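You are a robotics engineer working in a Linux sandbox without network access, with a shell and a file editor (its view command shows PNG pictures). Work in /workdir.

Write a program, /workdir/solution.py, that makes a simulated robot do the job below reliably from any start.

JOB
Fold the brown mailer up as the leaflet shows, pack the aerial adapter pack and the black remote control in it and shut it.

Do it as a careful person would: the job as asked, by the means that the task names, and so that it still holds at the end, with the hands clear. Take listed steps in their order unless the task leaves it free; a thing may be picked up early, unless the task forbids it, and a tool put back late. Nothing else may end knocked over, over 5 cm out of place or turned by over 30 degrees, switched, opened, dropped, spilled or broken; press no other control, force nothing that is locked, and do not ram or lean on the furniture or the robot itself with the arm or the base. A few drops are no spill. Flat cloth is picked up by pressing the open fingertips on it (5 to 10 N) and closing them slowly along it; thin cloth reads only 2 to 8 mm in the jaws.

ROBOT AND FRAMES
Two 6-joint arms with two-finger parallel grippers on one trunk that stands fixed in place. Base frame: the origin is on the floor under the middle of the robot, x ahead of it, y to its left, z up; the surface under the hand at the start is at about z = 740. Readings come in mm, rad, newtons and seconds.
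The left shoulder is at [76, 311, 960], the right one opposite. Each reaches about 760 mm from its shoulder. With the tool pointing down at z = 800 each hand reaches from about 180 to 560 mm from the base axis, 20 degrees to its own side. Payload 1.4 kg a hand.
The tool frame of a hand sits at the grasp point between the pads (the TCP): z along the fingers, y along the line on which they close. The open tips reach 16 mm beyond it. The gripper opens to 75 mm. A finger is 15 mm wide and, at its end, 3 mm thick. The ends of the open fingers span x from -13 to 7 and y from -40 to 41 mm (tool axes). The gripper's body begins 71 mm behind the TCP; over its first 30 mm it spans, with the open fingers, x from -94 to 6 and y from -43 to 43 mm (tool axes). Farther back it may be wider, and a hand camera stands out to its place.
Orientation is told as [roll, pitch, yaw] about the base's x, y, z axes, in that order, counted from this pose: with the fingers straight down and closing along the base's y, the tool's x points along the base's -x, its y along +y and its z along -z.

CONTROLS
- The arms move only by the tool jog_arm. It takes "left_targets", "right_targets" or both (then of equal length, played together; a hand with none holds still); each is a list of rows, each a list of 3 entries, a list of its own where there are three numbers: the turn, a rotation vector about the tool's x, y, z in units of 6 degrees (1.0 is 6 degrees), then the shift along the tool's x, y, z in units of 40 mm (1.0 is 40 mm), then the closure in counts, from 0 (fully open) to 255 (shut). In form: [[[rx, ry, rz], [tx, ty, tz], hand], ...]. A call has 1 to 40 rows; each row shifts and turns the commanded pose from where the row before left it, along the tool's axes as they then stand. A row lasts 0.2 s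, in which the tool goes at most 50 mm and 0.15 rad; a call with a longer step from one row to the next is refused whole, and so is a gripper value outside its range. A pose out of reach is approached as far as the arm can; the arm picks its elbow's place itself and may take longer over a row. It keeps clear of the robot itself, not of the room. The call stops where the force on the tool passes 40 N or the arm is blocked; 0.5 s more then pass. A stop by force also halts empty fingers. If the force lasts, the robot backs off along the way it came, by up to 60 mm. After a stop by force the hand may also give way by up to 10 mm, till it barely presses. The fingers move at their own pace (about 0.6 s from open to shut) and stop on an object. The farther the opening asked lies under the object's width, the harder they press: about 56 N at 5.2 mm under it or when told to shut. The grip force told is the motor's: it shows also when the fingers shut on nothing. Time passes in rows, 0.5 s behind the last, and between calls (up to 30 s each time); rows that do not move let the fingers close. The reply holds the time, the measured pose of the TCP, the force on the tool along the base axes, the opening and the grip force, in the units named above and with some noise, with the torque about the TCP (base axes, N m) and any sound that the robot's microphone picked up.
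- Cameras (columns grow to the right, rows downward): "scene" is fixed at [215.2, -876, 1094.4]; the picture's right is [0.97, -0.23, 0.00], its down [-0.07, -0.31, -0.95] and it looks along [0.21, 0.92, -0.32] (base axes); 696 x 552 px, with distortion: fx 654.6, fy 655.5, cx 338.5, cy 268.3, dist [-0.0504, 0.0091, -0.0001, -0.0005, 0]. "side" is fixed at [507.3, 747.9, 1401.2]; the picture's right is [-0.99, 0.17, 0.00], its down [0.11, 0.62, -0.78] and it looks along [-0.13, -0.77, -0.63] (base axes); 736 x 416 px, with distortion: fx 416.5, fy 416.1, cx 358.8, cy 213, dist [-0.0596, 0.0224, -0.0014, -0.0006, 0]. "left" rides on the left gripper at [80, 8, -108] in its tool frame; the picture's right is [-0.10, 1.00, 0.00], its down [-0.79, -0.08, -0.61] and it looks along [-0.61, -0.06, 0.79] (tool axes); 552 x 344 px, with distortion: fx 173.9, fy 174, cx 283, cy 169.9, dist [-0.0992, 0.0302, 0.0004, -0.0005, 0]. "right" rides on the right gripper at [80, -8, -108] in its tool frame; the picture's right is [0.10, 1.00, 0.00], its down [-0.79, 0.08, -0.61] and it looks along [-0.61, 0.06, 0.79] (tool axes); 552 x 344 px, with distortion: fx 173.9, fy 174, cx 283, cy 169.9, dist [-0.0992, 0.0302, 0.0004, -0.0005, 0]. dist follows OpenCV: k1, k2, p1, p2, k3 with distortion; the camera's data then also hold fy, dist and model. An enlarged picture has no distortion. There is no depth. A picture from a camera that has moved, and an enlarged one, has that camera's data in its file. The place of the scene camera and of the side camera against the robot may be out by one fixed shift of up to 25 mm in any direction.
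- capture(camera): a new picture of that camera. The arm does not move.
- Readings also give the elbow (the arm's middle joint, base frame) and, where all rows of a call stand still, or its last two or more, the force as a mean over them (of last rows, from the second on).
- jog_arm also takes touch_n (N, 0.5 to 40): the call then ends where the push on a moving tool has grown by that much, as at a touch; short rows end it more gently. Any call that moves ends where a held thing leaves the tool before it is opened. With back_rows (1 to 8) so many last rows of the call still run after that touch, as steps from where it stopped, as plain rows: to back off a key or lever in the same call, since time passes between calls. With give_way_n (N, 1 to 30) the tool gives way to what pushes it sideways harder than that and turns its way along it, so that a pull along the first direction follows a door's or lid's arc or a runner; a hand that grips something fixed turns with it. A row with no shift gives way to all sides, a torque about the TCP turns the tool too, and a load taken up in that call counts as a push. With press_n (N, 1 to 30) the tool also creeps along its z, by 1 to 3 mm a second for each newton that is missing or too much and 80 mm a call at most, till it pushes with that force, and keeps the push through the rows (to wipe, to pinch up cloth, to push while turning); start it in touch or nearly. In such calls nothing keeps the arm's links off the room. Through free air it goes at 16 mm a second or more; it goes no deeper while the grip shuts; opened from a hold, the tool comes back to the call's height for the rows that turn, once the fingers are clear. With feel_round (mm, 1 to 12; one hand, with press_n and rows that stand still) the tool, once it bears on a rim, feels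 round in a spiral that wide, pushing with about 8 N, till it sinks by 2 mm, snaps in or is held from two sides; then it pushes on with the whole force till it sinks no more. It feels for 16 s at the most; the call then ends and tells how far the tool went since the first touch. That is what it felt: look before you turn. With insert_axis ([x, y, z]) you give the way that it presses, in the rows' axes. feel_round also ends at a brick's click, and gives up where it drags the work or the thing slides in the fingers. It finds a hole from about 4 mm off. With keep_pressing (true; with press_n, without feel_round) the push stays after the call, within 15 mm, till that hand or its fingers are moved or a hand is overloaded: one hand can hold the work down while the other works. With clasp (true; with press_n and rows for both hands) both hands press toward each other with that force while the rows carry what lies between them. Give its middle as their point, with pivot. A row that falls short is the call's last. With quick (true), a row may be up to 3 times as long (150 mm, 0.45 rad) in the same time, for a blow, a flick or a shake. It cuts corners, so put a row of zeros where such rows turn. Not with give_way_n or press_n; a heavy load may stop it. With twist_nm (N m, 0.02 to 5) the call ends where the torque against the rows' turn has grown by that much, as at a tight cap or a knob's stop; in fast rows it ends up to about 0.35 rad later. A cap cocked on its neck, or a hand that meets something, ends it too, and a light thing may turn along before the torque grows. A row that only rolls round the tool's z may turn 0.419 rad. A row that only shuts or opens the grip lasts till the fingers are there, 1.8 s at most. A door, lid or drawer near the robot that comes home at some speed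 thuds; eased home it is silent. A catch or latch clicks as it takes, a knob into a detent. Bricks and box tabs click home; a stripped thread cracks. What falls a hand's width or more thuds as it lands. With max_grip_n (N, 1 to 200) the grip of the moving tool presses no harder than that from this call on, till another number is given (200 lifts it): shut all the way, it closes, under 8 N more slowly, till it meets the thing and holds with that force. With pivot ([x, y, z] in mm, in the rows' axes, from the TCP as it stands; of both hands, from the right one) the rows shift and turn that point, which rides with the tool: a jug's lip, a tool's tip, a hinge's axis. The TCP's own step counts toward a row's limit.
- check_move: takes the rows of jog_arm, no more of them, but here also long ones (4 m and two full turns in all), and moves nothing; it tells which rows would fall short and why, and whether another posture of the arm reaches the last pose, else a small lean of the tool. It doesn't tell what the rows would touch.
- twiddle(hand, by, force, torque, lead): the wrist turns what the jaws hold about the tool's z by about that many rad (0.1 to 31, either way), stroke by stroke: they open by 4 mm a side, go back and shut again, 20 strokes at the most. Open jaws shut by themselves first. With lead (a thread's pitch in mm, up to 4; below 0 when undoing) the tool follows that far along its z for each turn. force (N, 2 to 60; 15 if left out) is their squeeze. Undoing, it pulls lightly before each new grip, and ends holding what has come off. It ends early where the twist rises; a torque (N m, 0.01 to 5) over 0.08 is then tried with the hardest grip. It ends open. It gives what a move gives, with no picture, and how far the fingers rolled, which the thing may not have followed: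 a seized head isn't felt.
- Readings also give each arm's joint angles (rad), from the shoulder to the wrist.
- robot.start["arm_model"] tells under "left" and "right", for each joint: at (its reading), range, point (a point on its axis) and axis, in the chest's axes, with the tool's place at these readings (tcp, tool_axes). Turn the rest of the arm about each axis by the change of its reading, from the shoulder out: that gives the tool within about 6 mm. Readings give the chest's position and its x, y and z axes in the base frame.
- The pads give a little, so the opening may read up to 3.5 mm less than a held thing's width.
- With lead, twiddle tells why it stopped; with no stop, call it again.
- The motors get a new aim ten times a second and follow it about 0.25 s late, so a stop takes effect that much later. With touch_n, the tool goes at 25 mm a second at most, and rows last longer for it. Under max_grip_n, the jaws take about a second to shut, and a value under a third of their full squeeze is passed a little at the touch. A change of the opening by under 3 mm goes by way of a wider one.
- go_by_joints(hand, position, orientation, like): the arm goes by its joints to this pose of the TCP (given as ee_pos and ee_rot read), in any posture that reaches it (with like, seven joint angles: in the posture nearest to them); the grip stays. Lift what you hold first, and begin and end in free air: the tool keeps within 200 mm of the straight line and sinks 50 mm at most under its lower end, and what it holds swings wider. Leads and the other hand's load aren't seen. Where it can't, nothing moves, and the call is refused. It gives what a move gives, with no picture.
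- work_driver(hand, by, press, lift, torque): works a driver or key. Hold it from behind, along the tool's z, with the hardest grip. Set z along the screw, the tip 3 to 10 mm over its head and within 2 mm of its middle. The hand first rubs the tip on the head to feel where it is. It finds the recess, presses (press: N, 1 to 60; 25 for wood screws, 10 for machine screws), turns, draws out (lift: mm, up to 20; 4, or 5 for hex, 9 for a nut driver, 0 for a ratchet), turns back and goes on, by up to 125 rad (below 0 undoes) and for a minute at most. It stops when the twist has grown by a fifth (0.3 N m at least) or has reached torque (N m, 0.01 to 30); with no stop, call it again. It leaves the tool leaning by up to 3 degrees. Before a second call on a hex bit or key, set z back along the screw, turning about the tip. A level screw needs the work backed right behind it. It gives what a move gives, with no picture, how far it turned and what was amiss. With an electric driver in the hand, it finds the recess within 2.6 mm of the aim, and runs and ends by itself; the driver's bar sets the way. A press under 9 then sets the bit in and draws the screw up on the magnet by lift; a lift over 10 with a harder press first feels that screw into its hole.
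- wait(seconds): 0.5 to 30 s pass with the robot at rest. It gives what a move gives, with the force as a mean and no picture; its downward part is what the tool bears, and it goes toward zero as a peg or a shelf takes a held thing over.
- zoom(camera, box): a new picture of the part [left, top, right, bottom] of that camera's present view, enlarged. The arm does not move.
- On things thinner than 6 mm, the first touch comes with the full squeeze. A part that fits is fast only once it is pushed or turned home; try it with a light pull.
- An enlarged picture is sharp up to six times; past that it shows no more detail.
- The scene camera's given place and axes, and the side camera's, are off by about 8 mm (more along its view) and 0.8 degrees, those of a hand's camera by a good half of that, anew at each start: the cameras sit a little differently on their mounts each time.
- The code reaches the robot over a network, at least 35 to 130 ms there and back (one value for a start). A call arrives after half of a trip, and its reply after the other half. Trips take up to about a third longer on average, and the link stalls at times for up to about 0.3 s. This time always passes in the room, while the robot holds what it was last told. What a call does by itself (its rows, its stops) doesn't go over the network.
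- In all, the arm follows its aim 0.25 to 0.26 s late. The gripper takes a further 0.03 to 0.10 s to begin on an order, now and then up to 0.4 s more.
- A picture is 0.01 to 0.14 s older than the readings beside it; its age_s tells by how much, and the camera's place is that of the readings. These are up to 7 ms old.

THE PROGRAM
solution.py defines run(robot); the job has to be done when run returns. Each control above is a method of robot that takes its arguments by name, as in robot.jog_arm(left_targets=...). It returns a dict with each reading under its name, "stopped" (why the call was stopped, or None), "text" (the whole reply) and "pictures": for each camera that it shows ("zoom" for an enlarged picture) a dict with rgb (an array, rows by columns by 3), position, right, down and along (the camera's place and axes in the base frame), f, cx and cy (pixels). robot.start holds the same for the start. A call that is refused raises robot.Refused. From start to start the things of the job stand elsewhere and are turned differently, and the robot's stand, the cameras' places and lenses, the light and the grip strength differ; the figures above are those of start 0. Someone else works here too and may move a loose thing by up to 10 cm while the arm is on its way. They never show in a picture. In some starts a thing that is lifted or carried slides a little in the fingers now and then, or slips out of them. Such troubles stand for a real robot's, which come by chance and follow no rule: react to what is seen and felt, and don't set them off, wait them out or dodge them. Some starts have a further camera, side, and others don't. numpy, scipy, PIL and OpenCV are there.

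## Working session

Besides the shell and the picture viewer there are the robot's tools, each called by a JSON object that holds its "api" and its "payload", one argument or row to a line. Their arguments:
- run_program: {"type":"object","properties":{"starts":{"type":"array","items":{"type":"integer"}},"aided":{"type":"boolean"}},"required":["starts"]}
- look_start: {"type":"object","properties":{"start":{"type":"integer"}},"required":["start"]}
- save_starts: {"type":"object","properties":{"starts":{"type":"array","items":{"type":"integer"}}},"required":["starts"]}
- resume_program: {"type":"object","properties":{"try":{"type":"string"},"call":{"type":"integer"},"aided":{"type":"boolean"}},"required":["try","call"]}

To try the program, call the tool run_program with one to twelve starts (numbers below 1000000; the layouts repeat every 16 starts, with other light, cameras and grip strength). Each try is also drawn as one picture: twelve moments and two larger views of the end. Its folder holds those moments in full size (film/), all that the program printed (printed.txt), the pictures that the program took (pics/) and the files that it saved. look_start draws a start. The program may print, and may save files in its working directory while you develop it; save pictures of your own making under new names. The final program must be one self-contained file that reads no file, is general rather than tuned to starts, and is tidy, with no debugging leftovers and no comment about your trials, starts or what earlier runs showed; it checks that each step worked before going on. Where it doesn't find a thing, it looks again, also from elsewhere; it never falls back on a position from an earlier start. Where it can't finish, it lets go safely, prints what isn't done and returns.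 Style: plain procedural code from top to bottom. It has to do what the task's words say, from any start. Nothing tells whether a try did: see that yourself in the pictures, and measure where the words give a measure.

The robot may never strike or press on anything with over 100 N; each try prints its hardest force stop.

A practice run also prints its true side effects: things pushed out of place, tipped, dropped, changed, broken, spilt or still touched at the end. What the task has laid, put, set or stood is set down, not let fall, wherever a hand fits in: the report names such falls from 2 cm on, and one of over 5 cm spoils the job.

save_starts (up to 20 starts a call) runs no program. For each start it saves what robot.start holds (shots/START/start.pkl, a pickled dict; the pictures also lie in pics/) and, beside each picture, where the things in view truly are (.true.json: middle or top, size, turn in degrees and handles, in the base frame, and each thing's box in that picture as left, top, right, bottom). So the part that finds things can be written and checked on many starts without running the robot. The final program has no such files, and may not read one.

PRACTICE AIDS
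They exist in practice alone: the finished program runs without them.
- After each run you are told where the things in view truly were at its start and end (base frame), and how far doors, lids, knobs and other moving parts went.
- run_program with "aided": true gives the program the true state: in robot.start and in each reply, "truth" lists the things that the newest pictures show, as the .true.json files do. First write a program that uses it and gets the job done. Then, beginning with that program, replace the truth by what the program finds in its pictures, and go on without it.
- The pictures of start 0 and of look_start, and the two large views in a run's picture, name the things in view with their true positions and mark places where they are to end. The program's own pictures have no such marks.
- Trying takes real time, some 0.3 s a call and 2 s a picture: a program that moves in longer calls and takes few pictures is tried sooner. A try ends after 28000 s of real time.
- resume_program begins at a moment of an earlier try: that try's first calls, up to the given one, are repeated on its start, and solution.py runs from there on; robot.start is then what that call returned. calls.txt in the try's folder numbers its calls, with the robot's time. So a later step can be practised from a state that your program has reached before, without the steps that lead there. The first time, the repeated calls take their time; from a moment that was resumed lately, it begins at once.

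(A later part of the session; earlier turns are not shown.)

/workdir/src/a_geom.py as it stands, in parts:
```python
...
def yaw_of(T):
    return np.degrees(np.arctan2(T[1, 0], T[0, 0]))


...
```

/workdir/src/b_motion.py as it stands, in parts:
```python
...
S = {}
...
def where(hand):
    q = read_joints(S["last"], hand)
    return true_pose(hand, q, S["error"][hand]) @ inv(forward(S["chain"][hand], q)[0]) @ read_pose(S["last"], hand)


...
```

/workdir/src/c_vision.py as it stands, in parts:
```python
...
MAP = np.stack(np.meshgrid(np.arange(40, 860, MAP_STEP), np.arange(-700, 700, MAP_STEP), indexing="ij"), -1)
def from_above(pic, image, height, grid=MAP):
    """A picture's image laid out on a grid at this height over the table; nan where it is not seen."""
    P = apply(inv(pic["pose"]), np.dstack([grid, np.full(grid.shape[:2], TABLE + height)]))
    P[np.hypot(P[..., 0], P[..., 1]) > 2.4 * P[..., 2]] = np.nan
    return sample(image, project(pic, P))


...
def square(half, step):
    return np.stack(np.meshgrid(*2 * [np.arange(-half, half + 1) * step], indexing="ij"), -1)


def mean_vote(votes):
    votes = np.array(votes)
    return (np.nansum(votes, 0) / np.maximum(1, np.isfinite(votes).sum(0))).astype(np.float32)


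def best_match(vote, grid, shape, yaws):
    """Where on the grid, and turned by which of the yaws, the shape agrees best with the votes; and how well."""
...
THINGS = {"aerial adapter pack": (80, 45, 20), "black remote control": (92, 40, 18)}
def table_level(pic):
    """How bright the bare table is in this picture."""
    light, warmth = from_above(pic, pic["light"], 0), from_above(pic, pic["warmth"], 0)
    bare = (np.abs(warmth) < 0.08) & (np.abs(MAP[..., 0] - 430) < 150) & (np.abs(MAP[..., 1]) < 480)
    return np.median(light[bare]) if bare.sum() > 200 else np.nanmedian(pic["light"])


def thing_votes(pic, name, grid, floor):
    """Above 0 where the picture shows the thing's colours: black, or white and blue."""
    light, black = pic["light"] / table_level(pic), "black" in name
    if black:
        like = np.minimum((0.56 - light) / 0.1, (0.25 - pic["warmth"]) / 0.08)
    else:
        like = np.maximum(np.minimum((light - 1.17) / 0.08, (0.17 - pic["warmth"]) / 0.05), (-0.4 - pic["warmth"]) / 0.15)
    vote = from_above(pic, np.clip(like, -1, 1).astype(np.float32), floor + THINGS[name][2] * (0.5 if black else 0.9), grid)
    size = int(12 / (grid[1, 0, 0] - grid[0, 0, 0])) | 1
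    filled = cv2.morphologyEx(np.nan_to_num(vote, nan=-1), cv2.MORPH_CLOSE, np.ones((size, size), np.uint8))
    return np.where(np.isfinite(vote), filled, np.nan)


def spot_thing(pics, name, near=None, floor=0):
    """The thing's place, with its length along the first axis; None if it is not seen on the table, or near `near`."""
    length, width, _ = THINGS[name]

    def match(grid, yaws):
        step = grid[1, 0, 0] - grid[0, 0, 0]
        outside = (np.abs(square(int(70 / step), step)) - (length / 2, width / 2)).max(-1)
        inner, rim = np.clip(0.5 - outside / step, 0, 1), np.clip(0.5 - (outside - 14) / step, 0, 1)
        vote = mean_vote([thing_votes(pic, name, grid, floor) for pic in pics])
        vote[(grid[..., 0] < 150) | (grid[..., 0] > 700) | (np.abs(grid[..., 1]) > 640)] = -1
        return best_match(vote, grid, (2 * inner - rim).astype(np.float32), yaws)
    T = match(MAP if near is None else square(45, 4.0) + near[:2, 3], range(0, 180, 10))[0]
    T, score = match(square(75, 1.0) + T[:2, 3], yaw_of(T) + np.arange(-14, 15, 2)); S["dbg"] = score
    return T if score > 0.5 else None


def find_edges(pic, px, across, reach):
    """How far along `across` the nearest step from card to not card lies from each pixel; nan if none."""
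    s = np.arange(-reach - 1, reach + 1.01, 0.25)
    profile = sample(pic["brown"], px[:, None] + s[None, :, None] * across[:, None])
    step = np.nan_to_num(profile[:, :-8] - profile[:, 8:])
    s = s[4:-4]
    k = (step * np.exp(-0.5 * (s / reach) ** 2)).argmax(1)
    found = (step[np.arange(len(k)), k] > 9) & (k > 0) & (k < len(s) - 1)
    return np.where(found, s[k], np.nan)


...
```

```bash
cd /workdir && cat w/dev.py w/build.sh w/l.sh w/mock.py w/col.py; cat w/e22.py; cat w/v2.py
```

```text
# ---- dev helpers
import pickle, time, os
np.set_printoptions(precision=1, suppress=True, linewidth=200)
SHORT={'front wall':'front','back wall':'back','lid':'lid','tuck flap':'tuck'}
for a_,b_ in (('right','+'),('left','-')):
    SHORT.update({a_+' front ear':'front ear'+b_,a_+' back ear':'back ear'+b_,a_+' outer wall':'outer'+b_,a_+' wall top':'top'+b_,a_+' inner wall':'inner'+b_,a_+' lid wing':'wing'+b_})
def t_angles(r=None):
    r=r or S['last']
    return {SHORT[t['name'][13:]]:t['now'] for t in r.get('truth',[]) if 'now' in t}
def t_box(r=None):
    r=r or S['last']
    for t in r.get('truth',[]):
        if t['name']=='brown mailer': return frame(rot_z(t['yaw']),[t['centre'][0],t['centre'][1],740]),t
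    return None,None
def snap(cam="scene",r=190,c=(0,20,40)):
    p=S['robot'].start['pictures'].get(cam) or pickle.load(open('/workdir/shots/%d/start.pkl'%(int(os.getcwd().split('start')[-1])%16 if 'start' in os.getcwd() else 15),'rb'))['pictures'][cam]
    x=project(p,apply(inv(camera_pose(p))@S['box'],[c]))[0]
    d=np.linalg.norm(apply(S['box'],c)-p['position']);k=r*p['f']/d
    H,W=p['rgb'].shape[:2]
    b=[int(max(0,x[0]-k)),int(max(0,x[1]-k*H/W)),int(min(W,x[0]+k)),int(min(H,x[1]+k*H/W))]
    return S['robot'].zoom(camera=cam,box=b)['pictures']['zoom']
class Counted:
    def __init__(s,robot,n=0): s.r=robot;s.n=n;s.start=robot.start;s.Refused=robot.Refused
    def __getattr__(s,k):
        def f(**a):
            s.n+=1
            return getattr(s.r,k)(**a)
        return f
def mark(name):
    pickle.dump(({k:v for k,v in S.items() if k!='robot'},S['robot'].n,S['robot'].start),open(f'mark_{name}.pkl','wb'))
    say(f'MARK {name} call {S["robot"].n}')
def restore(robot,run,name,resync=False):
    import glob
    d,n,start=pickle.load(open(glob.glob(f'/workdir/runs/{run}*/mark_{name}.pkl')[0],'rb'))
    S.clear();S.update(d);S.setdefault('clicks',0);S['robot']=Counted(robot,n);S['robot'].start=start
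    S['last']=robot.start if 'left_ee_pos' in robot.start else S['robot'].wait(seconds=0.5)
    if resync:
        for h in HANDS: S['aim'][h]=read_pose(S['last'],h);S['q'][h]=read_joints(S['last'],h)
    return S['robot']
LOG=[]
PREV={}
def note(t,want=None):
    r=S['last'];B=S['box'];o=f"{t} t={r['time_s']:.0f}"
    if r['stopped']:o+=' STOP '+str(r['stopped'])[:90]
    for k,v in r.items():
        if 'out of reach' in k or 'sound' in k or 'hear' in k: o+=f' [{k[:25]}: {v}]'
    for h in HANDS:
        w=inv(B)@where(h)
        if h in PREV and gap(PREV[h],where(h))[0]<2.5 and abs(PREV[h+'w']-r[h+'_width'])<1: continue
        PREV[h]=where(h);PREV[h+'w']=r[h+'_width']
        o+=f" {h[0].upper()}{np.round(apply(w,(0,0,16))).astype(int)}F{np.round(np.array(r[h+'_wrist_force'])@B[:3,:3]).astype(int)}w{r[h+'_width']:.0f}g{r[h+'_finger_force']:.0f}".replace('  ',' ').replace('[ ','[')
    b,t=t_box()
    if t:
        D=inv(B)@b
        o+=f" off{D[0,3]:.0f},{D[1,3]:.0f},{yaw_of(D):.0f},z{t['centre'][2]-741:.0f},t{t.get('tilt')} "+' '.join(f"{k.replace(' ear','E')}={v:.0f}" for k,v in sorted(t_angles().items()) if abs(v-PREV.get(k,0))>1.5);PREV.update({k:v for k,v in t_angles().items() if abs(v-PREV.get(k,0))>1.5})
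    if want is not None: D=inv(want)@B;o+=f" vs wanted {D[0,3]:.0f},{D[1,3]:.0f},{yaw_of(D):.0f}"
    say(o)
def say(*a):
    with open('log.txt','a') as f: print(*a,file=f)
def run(robot):
    import traceback
    try: main(robot)
    except Exception as e:
        say(traceback.format_exc()[-700:])
        try: note('fail');snap()
        except Exception: pass
    S['log']=[]
    mark('end')
def close_up(hand,P,k=40):
    """zoom of the hand's camera on the base-frame point P"""
    if 'cam' not in S: S['cam']={}
    if hand not in S['cam']: S['cam'][hand]={a:b for a,b in look(hand).items() if a in('f','fy','cx','cy','dist','mount')}
    p=dict(S['cam'][hand],hand=hand,q=read_joints(S['last'],hand));x=project(p,apply(inv(camera_at(p,S['error'][hand])),[P]))[0]
    return S['robot'].zoom(camera=hand,box=[int(max(0,x[0]-k)),int(max(0,x[1]-k*.62)),int(min(552,x[0]+k)),int(min(344,x[1]+k*.62))])
def relocate():
    if not hasattr(S['robot'],'n'): return
    b,t=t_box()
    if t is not None: S['box']=b
def brief(t,names,hand=None):
    r=S['last'];B=S['box'];a=t_angles();o=t+' '+' '.join(f"{n}={a.get(n,np.nan):.0f}" for n in names)
    if r['stopped']:o+=' STOP '+str(r['stopped'])[:60]
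    for k,v in r.items():
        if 'out of reach' in k or 'sound' in k or 'hear' in k: o+=f' [{k[:25]}: {v}]'
    for h in ([hand] if hand else HANDS):
        o+=f" {h[0].upper()}{np.round(apply(inv(B)@where(h),(0,0,16))).astype(int)}F{np.round(np.array(r[h+'_wrist_force'])@B[:3,:3]).astype(int)}w{r[h+'_width']:.0f}"
    b,t=t_box()
    if t: D=inv(B)@b;o+=f" off{D[0,3]:.0f},{D[1,3]:.0f},{yaw_of(D):.0f},t{t.get('tilt')}"
    say(o)
def t_thing(name):
    for cam in ('side','scene'):
        for t in S['robot'].capture(camera=cam).get('truth',[]):
            if name in t['name']: return vec(*t['centre'][:2]),(t['yaw']+90*(t['size'][1]>t['size'][0])+90)%180-90,t
def absolute():
    for h in HANDS:
        A=S['aim'][h];q=np.array(S['last'][h+'_joint angles'])
        try: S['last']=S['robot'].go_by_joints(hand=h,position=A[:3,3].tolist(),orientation=Rotation.from_matrix(A[:3,:3]@DOWN).as_euler('xyz').tolist(),like=q.tolist())
        except Exception as e: say('absolute',h,str(e)[:200])
#!/bin/bash
# usage: build.sh main.py   -> solution.py = src/[a-y]_*.py + main
cd /workdir; cat src/[a-y]_*.py "$@" > solution.py; python3 -m py_compile solution.py && echo built
#!/bin/bash
# newest run's log (from line $1), montage of the last $2 zooms
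cd /workdir; date +%T; w/logs.sh | tail -n +${1:-1} | cut -c1-260 | sed 's/backE/bE/g; s/frontE/fE/g; s/outer/o/g; s/inner/i/g; s/\[ */[/g; s/  */ /g'; d=$(ls -d runs/* | tail -1); tail -1 $d/calls.txt; cd $d
[ -n "$2" ] && python3 /workdir/w/mont.py ${3:-2} ${4:-600} $(ls pics/*zoom.png | tail -$2)
# offline dry run: kinematics + clearance to panels (S['angles']).  usage: exec after col.py
from scipy.spatial import cKDTree
PGRID={}
for n_,(_,_,_,poly_) in PANELS.items():
    P_=np.array(poly_);g_=np.stack(np.meshgrid(np.arange(P_[:,0].min(),P_[:,0].max(),5),np.arange(P_[:,1].min(),P_[:,1].max(),5)),-1).reshape(-1,2)
    g_=np.vstack([g_[in_polygon(poly_,g_)],outline_points(poly_,4)[0]]);PGRID[n_]=np.c_[g_,np.full(len(g_),1.5)]
TREES={}
def ptree():
    a=S.get('angles',{});k=tuple(sorted(a.items()))
    if k not in TREES:
        F=panel_frames(a);TREES[k]=(cKDTree(np.vstack([apply(F[n],g) for n,g in PGRID.items()])),np.concatenate([[n]*len(g) for n,g in PGRID.items()]))
    return TREES[k]
real_pressing=pressing;FF=True
def pressing(hand,T,*a): return real_pressing(hand,T,*a) if FF else T
class Mock:
    class Refused(Exception): pass
    def __init__(s,start):
        s.start=start;s.r=dict(start);s.t=0;s.rows=0
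        s.ch={h:arm_chain(start,h) for h in HANDS};s.T={h:read_pose(start,h) for h in HANDS};s.q={h:read_joints(start,h) for h in HANDS};s.w={h:75. for h in HANDS}
        s.pts={};s.worst={};s.trace=[];s.hold={};s.near={}
    def parts(s,h):
        w=round(s.w[h]/5)*5
        if w not in s.pts:
            P=hand_parts(w);P['fin']=np.vstack([P.pop('f+'),P.pop('f-')]);P['tip']=P['fin'][P['fin'][:,2]>-15];P['fin']=P['fin'][P['fin'][:,2]<=-15]
            b=P['body'];P['body']=b[(np.abs(b[:,1])>42)|(b[:,0]<-93)|(b[:,0]>5)|(b[:,2]>-72)]
            st={'fin':7,'tip':3,'body':4,'cyl':3,'cam':4}
            s.pts[w]=(np.vstack([p[::st[k]] for k,p in P.items()]),np.concatenate([[k]*len(p[::st[k]]) for k,p in P.items()]))
        return s.pts[w]
    def P(s,h): return apply(s.T[h],s.parts(h)[0])
    def low(s,k,v):
        s.worst[k]=min(s.worst.get(k,1e9),round(float(v)))
    def jog_arm(s,left_targets=None,right_targets=None,**o):
        R={h:r for h,r in (('left',left_targets),('right',right_targets)) if r}
        n={len(r) for r in R.values()};assert len(n)==1 and max(n)<=40
        for i in range(max(n)):
            for h,r in R.items():
                rv,t,g=r[i];rv=np.radians(6)*np.array(rv);t=40*np.array(t)
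                assert np.linalg.norm(t)<=50.01 and np.linalg.norm(rv)<=0.1501,(h,t,rv)
                s.T[h]=s.T[h]@frame(rot(rv),t);s.w[h]=max(s.hold.get(h,0),75*(1-g/255))
                s.q[h],m=inverse(s.ch[h],s.T[h],s.q[h]);s.low('miss',-m)
                mar=np.degrees(np.minimum(s.q[h]-s.ch[h]['range'][:,0],s.ch[h]['range'][:,1]-s.q[h]));s.low(f'j{h[0]}{mar.argmin()+1}',mar.min())
                P=s.P(h);J=forward(s.ch[h],s.q[h])[1]
                s.low('minx',min(P[:,0].min(),J[3:5,0].min()))
                lf=np.abs(P[:,1])<230
                if lf.any(): s.low('-maxx',-(P[lf,0]-np.minimum(P[lf,2]-740,250)*.5).max())
                c=apply(s.T[h],(88,0,-120));s.low('cam',max(c[0]-180,c[2]-860));s.low('j5x',J[4,0])
                if not FF:
                    names=s.parts(h)[1];s.low('bodyz',P[(names!='tip'),2].min()-740)
                    tr,pn=ptree();iB=inv(S['box']);d,k=tr.query(apply(iB,P),distance_upper_bound=25)
                    A=np.vstack([np.linspace(J[i],J[i+1],8) for i in (2,3,4)]);da,ka=tr.query(apply(iB,A),distance_upper_bound=70)
                    for dd,kk,nn in ((d-1.5,k,names),(da-43,ka,np.array(['arm']*len(A)))):
                        for j in np.flatnonzero(dd<25):
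                            key=f'{h[0]}.{nn[j]}/{pn[kk[j]]}';s.near[key]=min(s.near.get(key,99),round(dd[j]))
            if np.linalg.norm(s.T['left'][:3,3]-s.T['right'][:3,3])<400: s.low('gap',cKDTree(s.P('left')).query(s.P('right'))[0].min())
            s.t+=.2;s.trace.append({h:(s.T[h].copy(),s.w[h]) for h in HANDS})
        s.t+=.6
        return s.reply()
    def wait(s,seconds): s.t+=seconds;return s.reply()
    def reply(s):
        r=dict(s.r,stopped=None,time_s=s.t,text='')
        for h in HANDS:
            r[h+'_ee_pos']=s.T[h][:3,3].copy();r[h+'_ee_rot']=Rotation.from_matrix(s.T[h][:3,:3]@DOWN).as_euler('xyz')
            q=np.zeros(7);q[JOINTS]=s.q[h];r[h+'_joint angles']=q;r[h+'_width']=s.w[h]
        return r
    def capture(s,camera): return {'pictures':{camera:s.start['pictures'][camera]}}
def mock(n=15):
    m=Mock(pickle.load(open(f'/workdir/shots/{n}/start.pkl','rb')));begin(m);S['box']=t_box({'truth':things(n)})[0];S['places']=[vec(*S['box'][:2,3],yaw_of(S['box']))];return m
QUIET=False;LIM=18
def note(t,want=None):
    m=S['robot']
    lim=dict(miss=0,cam=20,j5x=215,minx=160,bodyz=10,gap=45)
    o=[f'{k}={v}' for k,v in sorted(m.worst.items()) if v<lim.get(k,12 if k[0]=='j' else -560)]
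    flat=('floor','outer','top','inner')
    o+=[f'{k}={v}' for k,v in sorted(m.near.items()) if v<(LIM if not('tip/' in k or 'fin/' in k) else 10) and not('tip/floor' in k)]
    if o and not QUIET: print('  ',t,f't={m.t:.0f}',*o)
    m.worst={};m.near={}
def say(*a): print(*a)
def snap(*a,**k): pass
def mark(n): pass
def look(h): return None
def things(n):
    import json
    return [t for f in glob.glob(f'/workdir/shots/{n}/pics/*.true.json') for t in json.load(open(f))['things']]
# offline clearance / reach helper
import pickle,sys,glob
for f in sorted(glob.glob('/workdir/src/[a-y]_*.py')): exec(open(f).read())
exec(open('/workdir/w/dev.py').read())
class R0: start=pickle.load(open('/workdir/shots/15/start.pkl','rb'))
begin(R0)
def boxpts(x,y,z,d=6):
    g=np.array(np.meshgrid(*[np.linspace(a,b,max(2,int(abs(b-a)/d)+1)) for a,b in (x,y,z)])).reshape(3,-1).T
    return g
def hand_parts(w):
    P={}
    for s,n in ((1,'f+'),(-1,'f-')):
        pts=[]
        for z in np.r_[16:-57:-3,-57:-72:-5]:
            t=np.interp(-z,[-16,12,54,71],[3,7.5,26,26]);xf=np.interp(-z,[-16,57],[-5.5,-90])
            for x in np.linspace(xf,6.5,max(3,int((6.5-xf)/4))):
                for y in (0,t/2,t): pts.append((x,s*(w/2+y),z))
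        P[n]=np.array(pts)
    P['body']=boxpts((-94,6),(-43,43),(-92,-71))
    a=np.radians(np.arange(0,360,15))
    P['cyl']=np.array([(-44+31*np.cos(t),31*np.sin(t),z) for t in a for z in range(-195,-91,8)])
    P['cam']=np.vstack([boxpts((68,106),(-22,22),(-138,-102)),boxpts((-14,70),(-6,6),(-128,-114))])
    return P
def seg_dist(poly,P):
    A=np.array(poly,float);B=np.roll(A,-1,0);d=B-A
    t=np.clip(((P[:,None]-A)*d).sum(-1)/(d*d).sum(-1),0,1)
    return np.linalg.norm(P[:,None]-A-t[...,None]*d,axis=-1).min(1)
def clear(T,w,angles,lim=8,skip=()):
    """T in the box frame"""
    F=panel_frames(angles);out={}
    for pn,pts in hand_parts(w).items():
        W=apply(T,pts)
        if W[:,2].min()<lim and 'table' not in skip: out[pn+'/table']=round(W[:,2].min(),1)
        for n,(_,_,_,poly) in PANELS.items():
            if n in skip: continue
            L=apply(inv(F[n]),W);h=np.abs(L[:,2]-1.5)-1.5;m=h<lim
            if not m.any(): continue
            L=L[m];h=h[m];ins=in_polygon(poly,L[:,:2]);e=seg_dist(poly,L[:,:2])
            d=np.where(ins,h,np.hypot(np.maximum(h,0),e))
            pen=ins&(h<1.5)
            v=-e[pen].max() if pen.any() and (L[ins,2].min()<0 and L[ins,2].max()>3) else d.min()
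            if v<lim: out[pn+'/'+n]=round(float(v),1)
    return out
def hh(Tl,wl,Tr,wr):
    from scipy.spatial import cKDTree
    a=apply(Tl,np.vstack(list(hand_parts(wl).values())));b=apply(Tr,np.vstack(list(hand_parts(wr).values())))
    return round(cKDTree(a).query(b)[0].min())
def tp(p,yaw=0,lean=0,toward=0,pt=(0,0,16)):
    T=tool([0,0,0],yaw,lean,toward); T[:3,3]=np.array(p,float)-T[:3,:3]@np.array(pt,float)
    return T
def reach(hand,T,x0s=(310,360,420),y0=0):
    o=[]
    for x0 in x0s:
        W=frame(rot_z(-90),[x0,y0,740])@T;ch=S['chain'][hand];best=None
        for q6 in (0,1.5,-1.5):
            q=S['q'][hand].copy();q[5]=q6;q[0]=np.arctan2(W[1,3]-ch['point'][0][1],W[0,3]-76);q[4]=np.pi/2
            q,m=inverse(ch,W,q)
            mar=np.degrees(np.minimum(q-ch['range'][:,0],ch['range'][:,1]-q))
            if best is None or (round(m,1),-mar.min())<best[0]: best=((round(m,1),-mar.min()),mar.argmin()+1)
        pts=apply(W,np.vstack(list(hand_parts(0).values())))
        o.append(f"{x0}:"+(f"miss{best[0][0]:.0f}" if best[0][0]>.5 else f"{-best[0][1]:.0f}")+f"(j{best[1]}) x{pts[:,0].min():.0f}..{pts[:,0].max():.0f}")
    return ' '.join(o)
def draw(items,angles,views=((0,0),(90,0),(0,90),(35,30)),sc=1.1,size=460):
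    F=panel_frames(angles);ims=[]
    for az,el in views:
        a,e=np.radians([az,el]);r=vec(np.cos(a),np.sin(a),0);f=vec(-np.sin(a)*np.cos(e),np.cos(a)*np.cos(e),-np.sin(e));up=np.cross(r,f)
        pj=lambda P:np.c_[size/2+sc*P@r,size*(.8-.3*np.sin(e))-sc*P@up].astype(np.int32)
        im=np.full((size,size,3),255,'u1')
        for T,w in items:
            for n,p in hand_parts(w).items():
                ov=im.copy();cv2.fillConvexPoly(ov,cv2.convexHull(pj(apply(T,p if n!='cam' else p[p[:,0]>67]))),(120,120,120) if n[0]!='f' else (200,80,0));im=cv2.addWeighted(im,.55,ov,.45,0)
        for n,(_,_,_,poly) in PANELS.items():
            cv2.polylines(im,[pj(apply(F[n],np.c_[poly,np.full(len(poly),1.5)]))],True,(0,60,200),1,cv2.LINE_AA)
        ims.append(im)
    return np.hstack(ims)
def solve(hand,W):
    ch=S['chain'][hand];best=None
    for q6 in (0,1.5,-1.5):
        q=S['q'][hand].copy();q[5]=q6;q[0]=np.arctan2(W[1,3]-ch['point'][0][1],W[0,3]-76);q[4]=np.pi/2
        q,m=inverse(ch,W,q)
        mar=np.degrees(np.minimum(q-ch['range'][:,0],ch['range'][:,1]-q))
        k=(round(m,1),-mar.min())
        if best is None or k<best[0]: best=(k,q,mar.argmin()+1)
    return best
def armclear(hand,B,T,angles):
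    """joint margin, min x of hand, clearance of arm links (centre line distance) to panels"""
    k,q,j=solve(hand,B@T)
    _,P,_=forward(S['chain'][hand],q)
    pts=np.vstack([np.linspace(P[i],P[i+1],12) for i in (2,3,4)])
    W=apply(inv(B),pts);F=panel_frames(angles);best=(1e9,'')
    for n,(_,_,_,poly) in PANELS.items():
        L=apply(inv(F[n]),W);ins=in_polygon(poly,L[:,:2]);d=np.where(ins,abs(L[:,2]),np.hypot(L[:,2],seg_dist(poly,L[:,:2])))
        best=min(best,(round(d.min()),n))
    hp=apply(B@T,np.vstack(list(hand_parts(0).values())))
    return (f"miss{k[0]:.0f}" if k[0]>.5 else f"{-k[1]:.0f}")+f"(j{j}) x{hp[:,0].min():.0f} w{P[3:5,0].min():.0f} arm{best}"
def boxat(x,y,vdir): return frame(rot_z(vdir-90),[x,y,740])
def main(robot):
    robot=restore(robot,'066','wings')
    L,R=HANDS;S['flip']=1
    robot.capture(camera='scene');S['last']=robot.wait(seconds=0.5);note('start')
    leave_wing(R)
    if not tuck_in(R,L): return
    snap(r=150,c=(0,0,70));press_lid(R)
    S['last']=robot.wait(seconds=10);note('later');snap(r=170,c=(0,0,50));snap('side',r=170,c=(0,0,50))
exec(open('/workdir/w/col.py').read());exec(open('/workdir/w/mock.py').read())
def truth_of(n,name):
    t=[t for t in things(n) if t['name']==name][0]
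    return flat_at(*t['centre'][:2],t['yaw']+90*(t['size'][1]>t['size'][0]))
for n in (6,8,11,14):
    pics,S0,start=pickle.load(open(f'w/sv_{n}.pkl','rb'));S.update(S0)
    for name in THINGS:
        t0=time.time();T=spot_thing(pics,name);W=truth_of(n,name)
        print(n,name[:6],round(S['dbg'],2),None if T is None else ((inv(W)@T)[:2,3].round(1),round(wrap(2*yaw_of(inv(W)@T))/2)),round(time.time()-t0,1),'foot',leaflet_foot(pics),spot_blank(pics)[1].round(2))
for n in range(16):
    m=mock(n);o=f'{n}'
    for name in THINGS:
        W=truth_of(n,name);h=HANDS[int(W[1,3]<0)];o+=f' | {W[0,3]:.0f},{W[1,3]:.0f},{wrap(2*yaw_of(W))/2:.0f}:'
        for fin in (0,180):
            best=[]
            for pitch in (33,15,0,48):
                R=rot_z(yaw_of(W)+fin)@DOWN@rot((0,-np.radians(pitch),0));T=frame(R,W[:3,3]+(0,0,6)-R@vec(0,0,16))
                q=S['usual'][h];mar=99
                for X in [blend(forward(S['chain'][h],q)[0],raised(T,80),t) for t in (.3,.6,1)]+[T]:
                    q,miss=joints_for(h,X,q)
                rg=S['chain'][h]['range'];mar=np.degrees(np.minimum(q-rg[:,0],rg[:,1]-q)).min();c=apply(T,(88,0,-120))
                if miss<1 and mar>8 and c[0]>190 and forward(S['chain'][h],q)[1][4,0]>190: best.append(pitch)
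            if best:o+=f' {wrap(yaw_of(W)+fin):.0f}{best}'.replace(', ','/')
    print(o)
```

```bash
cd /workdir && python3 - <<'E'
import json,glob
for n in range(16):
    names={}
    for f in glob.glob(f'shots/{n}/pics/*.true.json'):
        for t in json.load(open(f))['things']:
            if not t['name'].startswith('brown mailer '): names[t['name']]=t
    print(n,'; '.join(f"{k[:14]} {[round(x) for x in v.get('centre',v.get('top',[0,0]))[:2]]}" for k,v in sorted(names.items()) if 'mailer:' not in k)[:230])
E
cat w/logs.sh; cat w/t17.py; ls w | tr '\n' ' '
```

```text
0 aerial adapter [436, -421]; black remote c [423, 341]; brown mailer [388, 44]
1 aerial adapter [354, -286]; black remote c [441, 231]; brown mailer [410, -27]
2 aerial adapter [335, -336]; black remote c [403, 321]; brown mailer [319, 28]
3 aerial adapter [422, -440]; black remote c [381, 302]; brown mailer [461, -92]
4 aerial adapter [338, -267]; black remote c [282, 410]; brown mailer [427, 4]
5 aerial adapter [400, -526]; black remote c [489, 159]; brown mailer [462, -77]
6 aerial adapter [312, -479]; black remote c [257, 230]; brown mailer [345, -54]
7 aerial adapter [301, -244]; black remote c [293, 221]; brown mailer [383, 13]
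8 aerial adapter [444, -325]; black remote c [373, 340]; brown mailer [386, -33]
9 aerial adapter [240, -448]; black remote c [331, 259]; brown mailer [336, -96]
10 aerial adapter [386, -381]; black remote c [559, 201]; brown mailer [457, -85]
11 aerial adapter [588, -366]; black remote c [426, 299]; brown mailer [510, 5]
12 aerial adapter [425, -437]; black remote c [555, 219]; brown mailer [396, -84]
13 aerial adapter [419, -401]; black remote c [520, 355]; brown mailer [414, -37]
14 aerial adapter [488, -237]; black remote c [441, 274]; brown mailer [355, -57]
15 aerial adapter [283, -416]; black remote c [354, 287]; brown mailer [297, -20]
#!/bin/bash
n=$(ls -d /workdir/runs/* | tail -1 | sed 's/.*runs\///; s/_.*//')
for d in /workdir/runs/${1:-$n}_*; do echo "== $d"; cat $d/log.txt | cut -c1-${2:-230}; done
exec(open('/workdir/w/col.py').read());exec(open('/workdir/w/mock.py').read())
FF=False
m=mock();S['box']=flat_at(395,0,-90);S['flip']=1;L,R=HANDS
both_look(340,260,900);m.worst={};m.near={}
S['angles']={'back':90,'front':90,'lid':8,**{a+b:90 for a in('front ear','back ear','outer','top','inner') for b in '+-'}}
B=S['box']
m.hold[R]=45;w=pick(R,(283,-416),60);pack(R,45,28);m.hold[R]=0
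m.hold[L]=40;w=pick(L,(380,420),-20);pack(L,40,-33);m.hold[L]=0
S['angles']['lid']=0;S['flip']=-1;hold_lid(L);S['flip']=1;S['angles']['wing+']=178;fold_wing(R);S['flip']=-1;leave_wing(L)
fold_wing(L);S['angles']['wing-']=178;S['flip']=1;S['angles']['wing+']=90
S['flip']=1;leave_wing(R)
n0=note
def note(t):
    n0(t)
    S['angles'].update({'left wing':{'lid':50},'leaned':{'lid':50},'above tuck':{'tuck':108},'lead 57':{'lid':62},'lead 64':{'lid':70,'tuck':100},'out':{'lid':90,'tuck':90}}.get(t,{}))
S['angles']['lid']=50
tuck_in(R,L);press_lid(R)
all_scene.png all_side.png body.pkl build.sh cal1.pkl cal1.py cal2.py col.py dev.py e1.py e10.py e11.py e12.py e13.py e14.py e15.py e16.py e17.py e18.py e19.py e2.py e20.py e21.py e22.py e3.py e4.py e5.py e6.py e7.py e8.py e9.py grip.py l.sh logs.sh m.png mock.py mont.py out.sh reach.py rect.png rect.py sv_11.pkl sv_14.pkl sv_6.pkl sv_8.pkl t1.py t10.py t11.py t12.py t13.py t14.py t15.py t16.py t17.py t18.py t19.py t2.py t3.py t4.py t5.py t6.py t7.py t8.py t9.py top.py v1.py v2.py 
```

View /workdir/start0/pics/000_side.png

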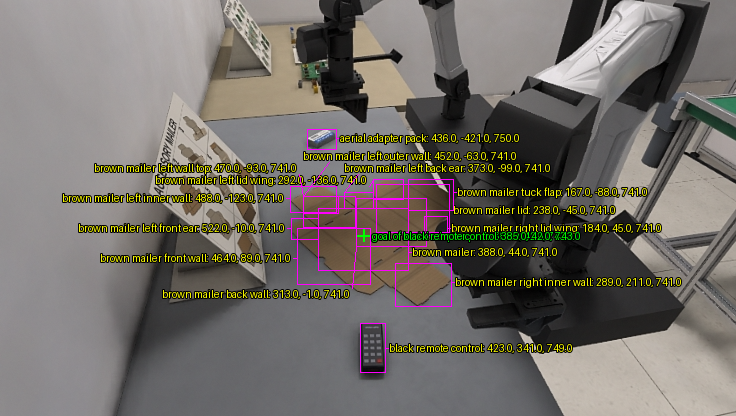

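```bash
cd /workdir && cp -r src src_bak_0330 && python3 - <<'E'
import re
p='src/c_vision.py';s=open(p).read()
a=s.index('def thing_votes');b=s.index('def find_edges')
s=s[:a]+'''def thing_votes(pic, name, grid, floor):
    """Above 0 where the picture shows the thing's colours: black, or white next to blue."""
    light, warmth, step = pic["light"] / table_level(pic), pic["warmth"], grid[1, 0, 0] - grid[0, 0, 0]

    def laid(like, height):
        return from_above(pic, np.clip(like, -1, 1).astype(np.float32), floor + height * THINGS[name][2], grid)

    def spread(vote, mm, how):
        return cv2.morphologyEx(np.nan_to_num(vote, nan=-1), how, np.ones(2 * [int(mm / step) | 1], np.uint8))
    if "black" in name:
        black = np.minimum((0.56 - light) / 0.1, (0.25 - warmth) / 0.08)
        vote = np.minimum(laid(black, 0.1), laid(black, 0.9))
    else:
        white, blue = laid(np.minimum((light - 1.17) / 0.08, (0.17 - warmth) / 0.05), 0.9), laid((-0.4 - warmth) / 0.15, 0.9)
        vote = np.maximum(np.minimum(white, spread(blue, 80, cv2.MORPH_DILATE)), np.minimum(blue, spread(white, 50, cv2.MORPH_DILATE)))
    return np.where(np.isfinite(vote), spread(vote, 12, cv2.MORPH_CLOSE), np.nan)


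def spot_thing(pics, name, near=None, floor=0):
    """The thing's place, with its length along the first axis; None if it is not seen on the table, or near `near`."""
    length, width, _ = THINGS[name]

    def match(grid, yaws):
        step = grid[1, 0, 0] - grid[0, 0, 0]
        outside = (np.abs(square(int(70 / step), step)) - (length / 2, width / 2)).max(-1)
        inner, rim = np.clip(0.5 - outside / step, 0, 1), np.clip(0.5 - (outside - 14) / step, 0, 1)
        vote = mean_vote([thing_votes(pic, name, grid, floor) for pic in pics])
        vote[(grid[..., 0] < 150) | (grid[..., 0] > 700) | (np.abs(grid[..., 1]) > 640)] = -1
        return best_match(vote, grid, (2 * inner - rim).astype(np.float32), yaws)
    T = match(MAP if near is None else square(45, 4.0) + near[:2, 3], range(0, 180, 10))[0]
    T, score = match(square(75, 1.0) + T[:2, 3], yaw_of(T) + np.arange(-14, 15, 2)); S["dbg"] = score
    return T if score > 0.5 else None


'''+s[b:]
open(p,'w').write(s)
E
python3 w/v2.py 2>&1 | head -8; sed -n 1,3p runs/074*/calls.txt | cut -c1-200; grep -n "truth" -m2 runs/074*/printed.txt | cut -c1-100; python3 -c "
import json;d=json.load(open('/workdir/shots/0/pics/000_side.true.json'))
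for t in d['things'][:6]: print(t)"
```

```text
6 aerial 0.79 (array([ 1.4, -5.2]), -1) 0.5 foot 648.0 0.85
6 black  0.83 (array([-1.8,  3.1]), 1) 0.4 foot 648.0 0.85
8 aerial 0.81 (array([0., 0.]), 0) 0.3 foot 672.0 0.85
8 black  0.75 (array([-2., -1.]), -1) 0.3 foot 672.0 0.85
11 aerial 0.54 (array([ 5.7, -1.3]), 0) 0.3 foot 756.0 0.86
11 black  0.78 (array([0.2, 1.4]), -1) 0.4 foot 756.0 0.86
14 aerial 0.8 (array([-0.9, -1.1]), 0) 0.5 foot 656.0 0.83
14 black  0.82 (array([ 0.5, -1.9]), -3) 0.4 foot 656.0 0.83
1 2.1 s jog_arm
2 2.2 s capture
3 2.3 s capture
{'name': 'brown mailer', 'centre': [388.0, 44.0, 741.0], 'size': [186.0, 113.0, 3.0], 'yaw': 121.0, 'tilt': 0, 'foot_top_z': [740.0, 743.0], 'box': [318, 208, 408, 270]}
{'name': 'aerial adapter pack', 'centre': [436.0, -421.0, 750.0], 'size': [80.0, 45.0, 20.0], 'yaw': 39.0, 'tilt': 0, 'foot_top_z': [740.0, 760.0], 'box': [307, 129, 336, 149]}
{'name': 'brown mailer inside', 'top': [385.0, 42.0, 743.0], 'size': [142.0, 86.0], 'yaw': 121.0}
{'name': 'black remote control', 'centre': [423.0, 341.0, 749.0], 'size': [40.0, 92.0, 18.0], 'yaw': -9.0, 'tilt': 0, 'foot_top_z': [740.0, 758.0], 'box': [360, 323, 385, 372]}
{'name': 'brown mailer left lid wing', 'centre': [292.0, -136.0, 741.0], 'handles': [[294.0, -161.0, 741.0]], 'moves': 'turns', 'axis': [-0.86, -0.51, 0.0], 'pivot': [282.0, -115.0, 741.0], 'now': 0.0, 'shut_open': [90.0, 0.0], 'box': [373, 179, 403, 199]}
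{'name': 'brown mailer left back ear', 'centre': [373.0, -99.0, 741.0], 'handles': [[386.0, -114.0, 741.0]], 'moves': 'turns', 'axis': [-0.86, -0.51, 0.0], 'pivot': [358.0, -79.0, 741.0], 'now': 0.0, 'shut_open': [90.0, 0.0], 'box': [344, 192, 373, 208]}
```

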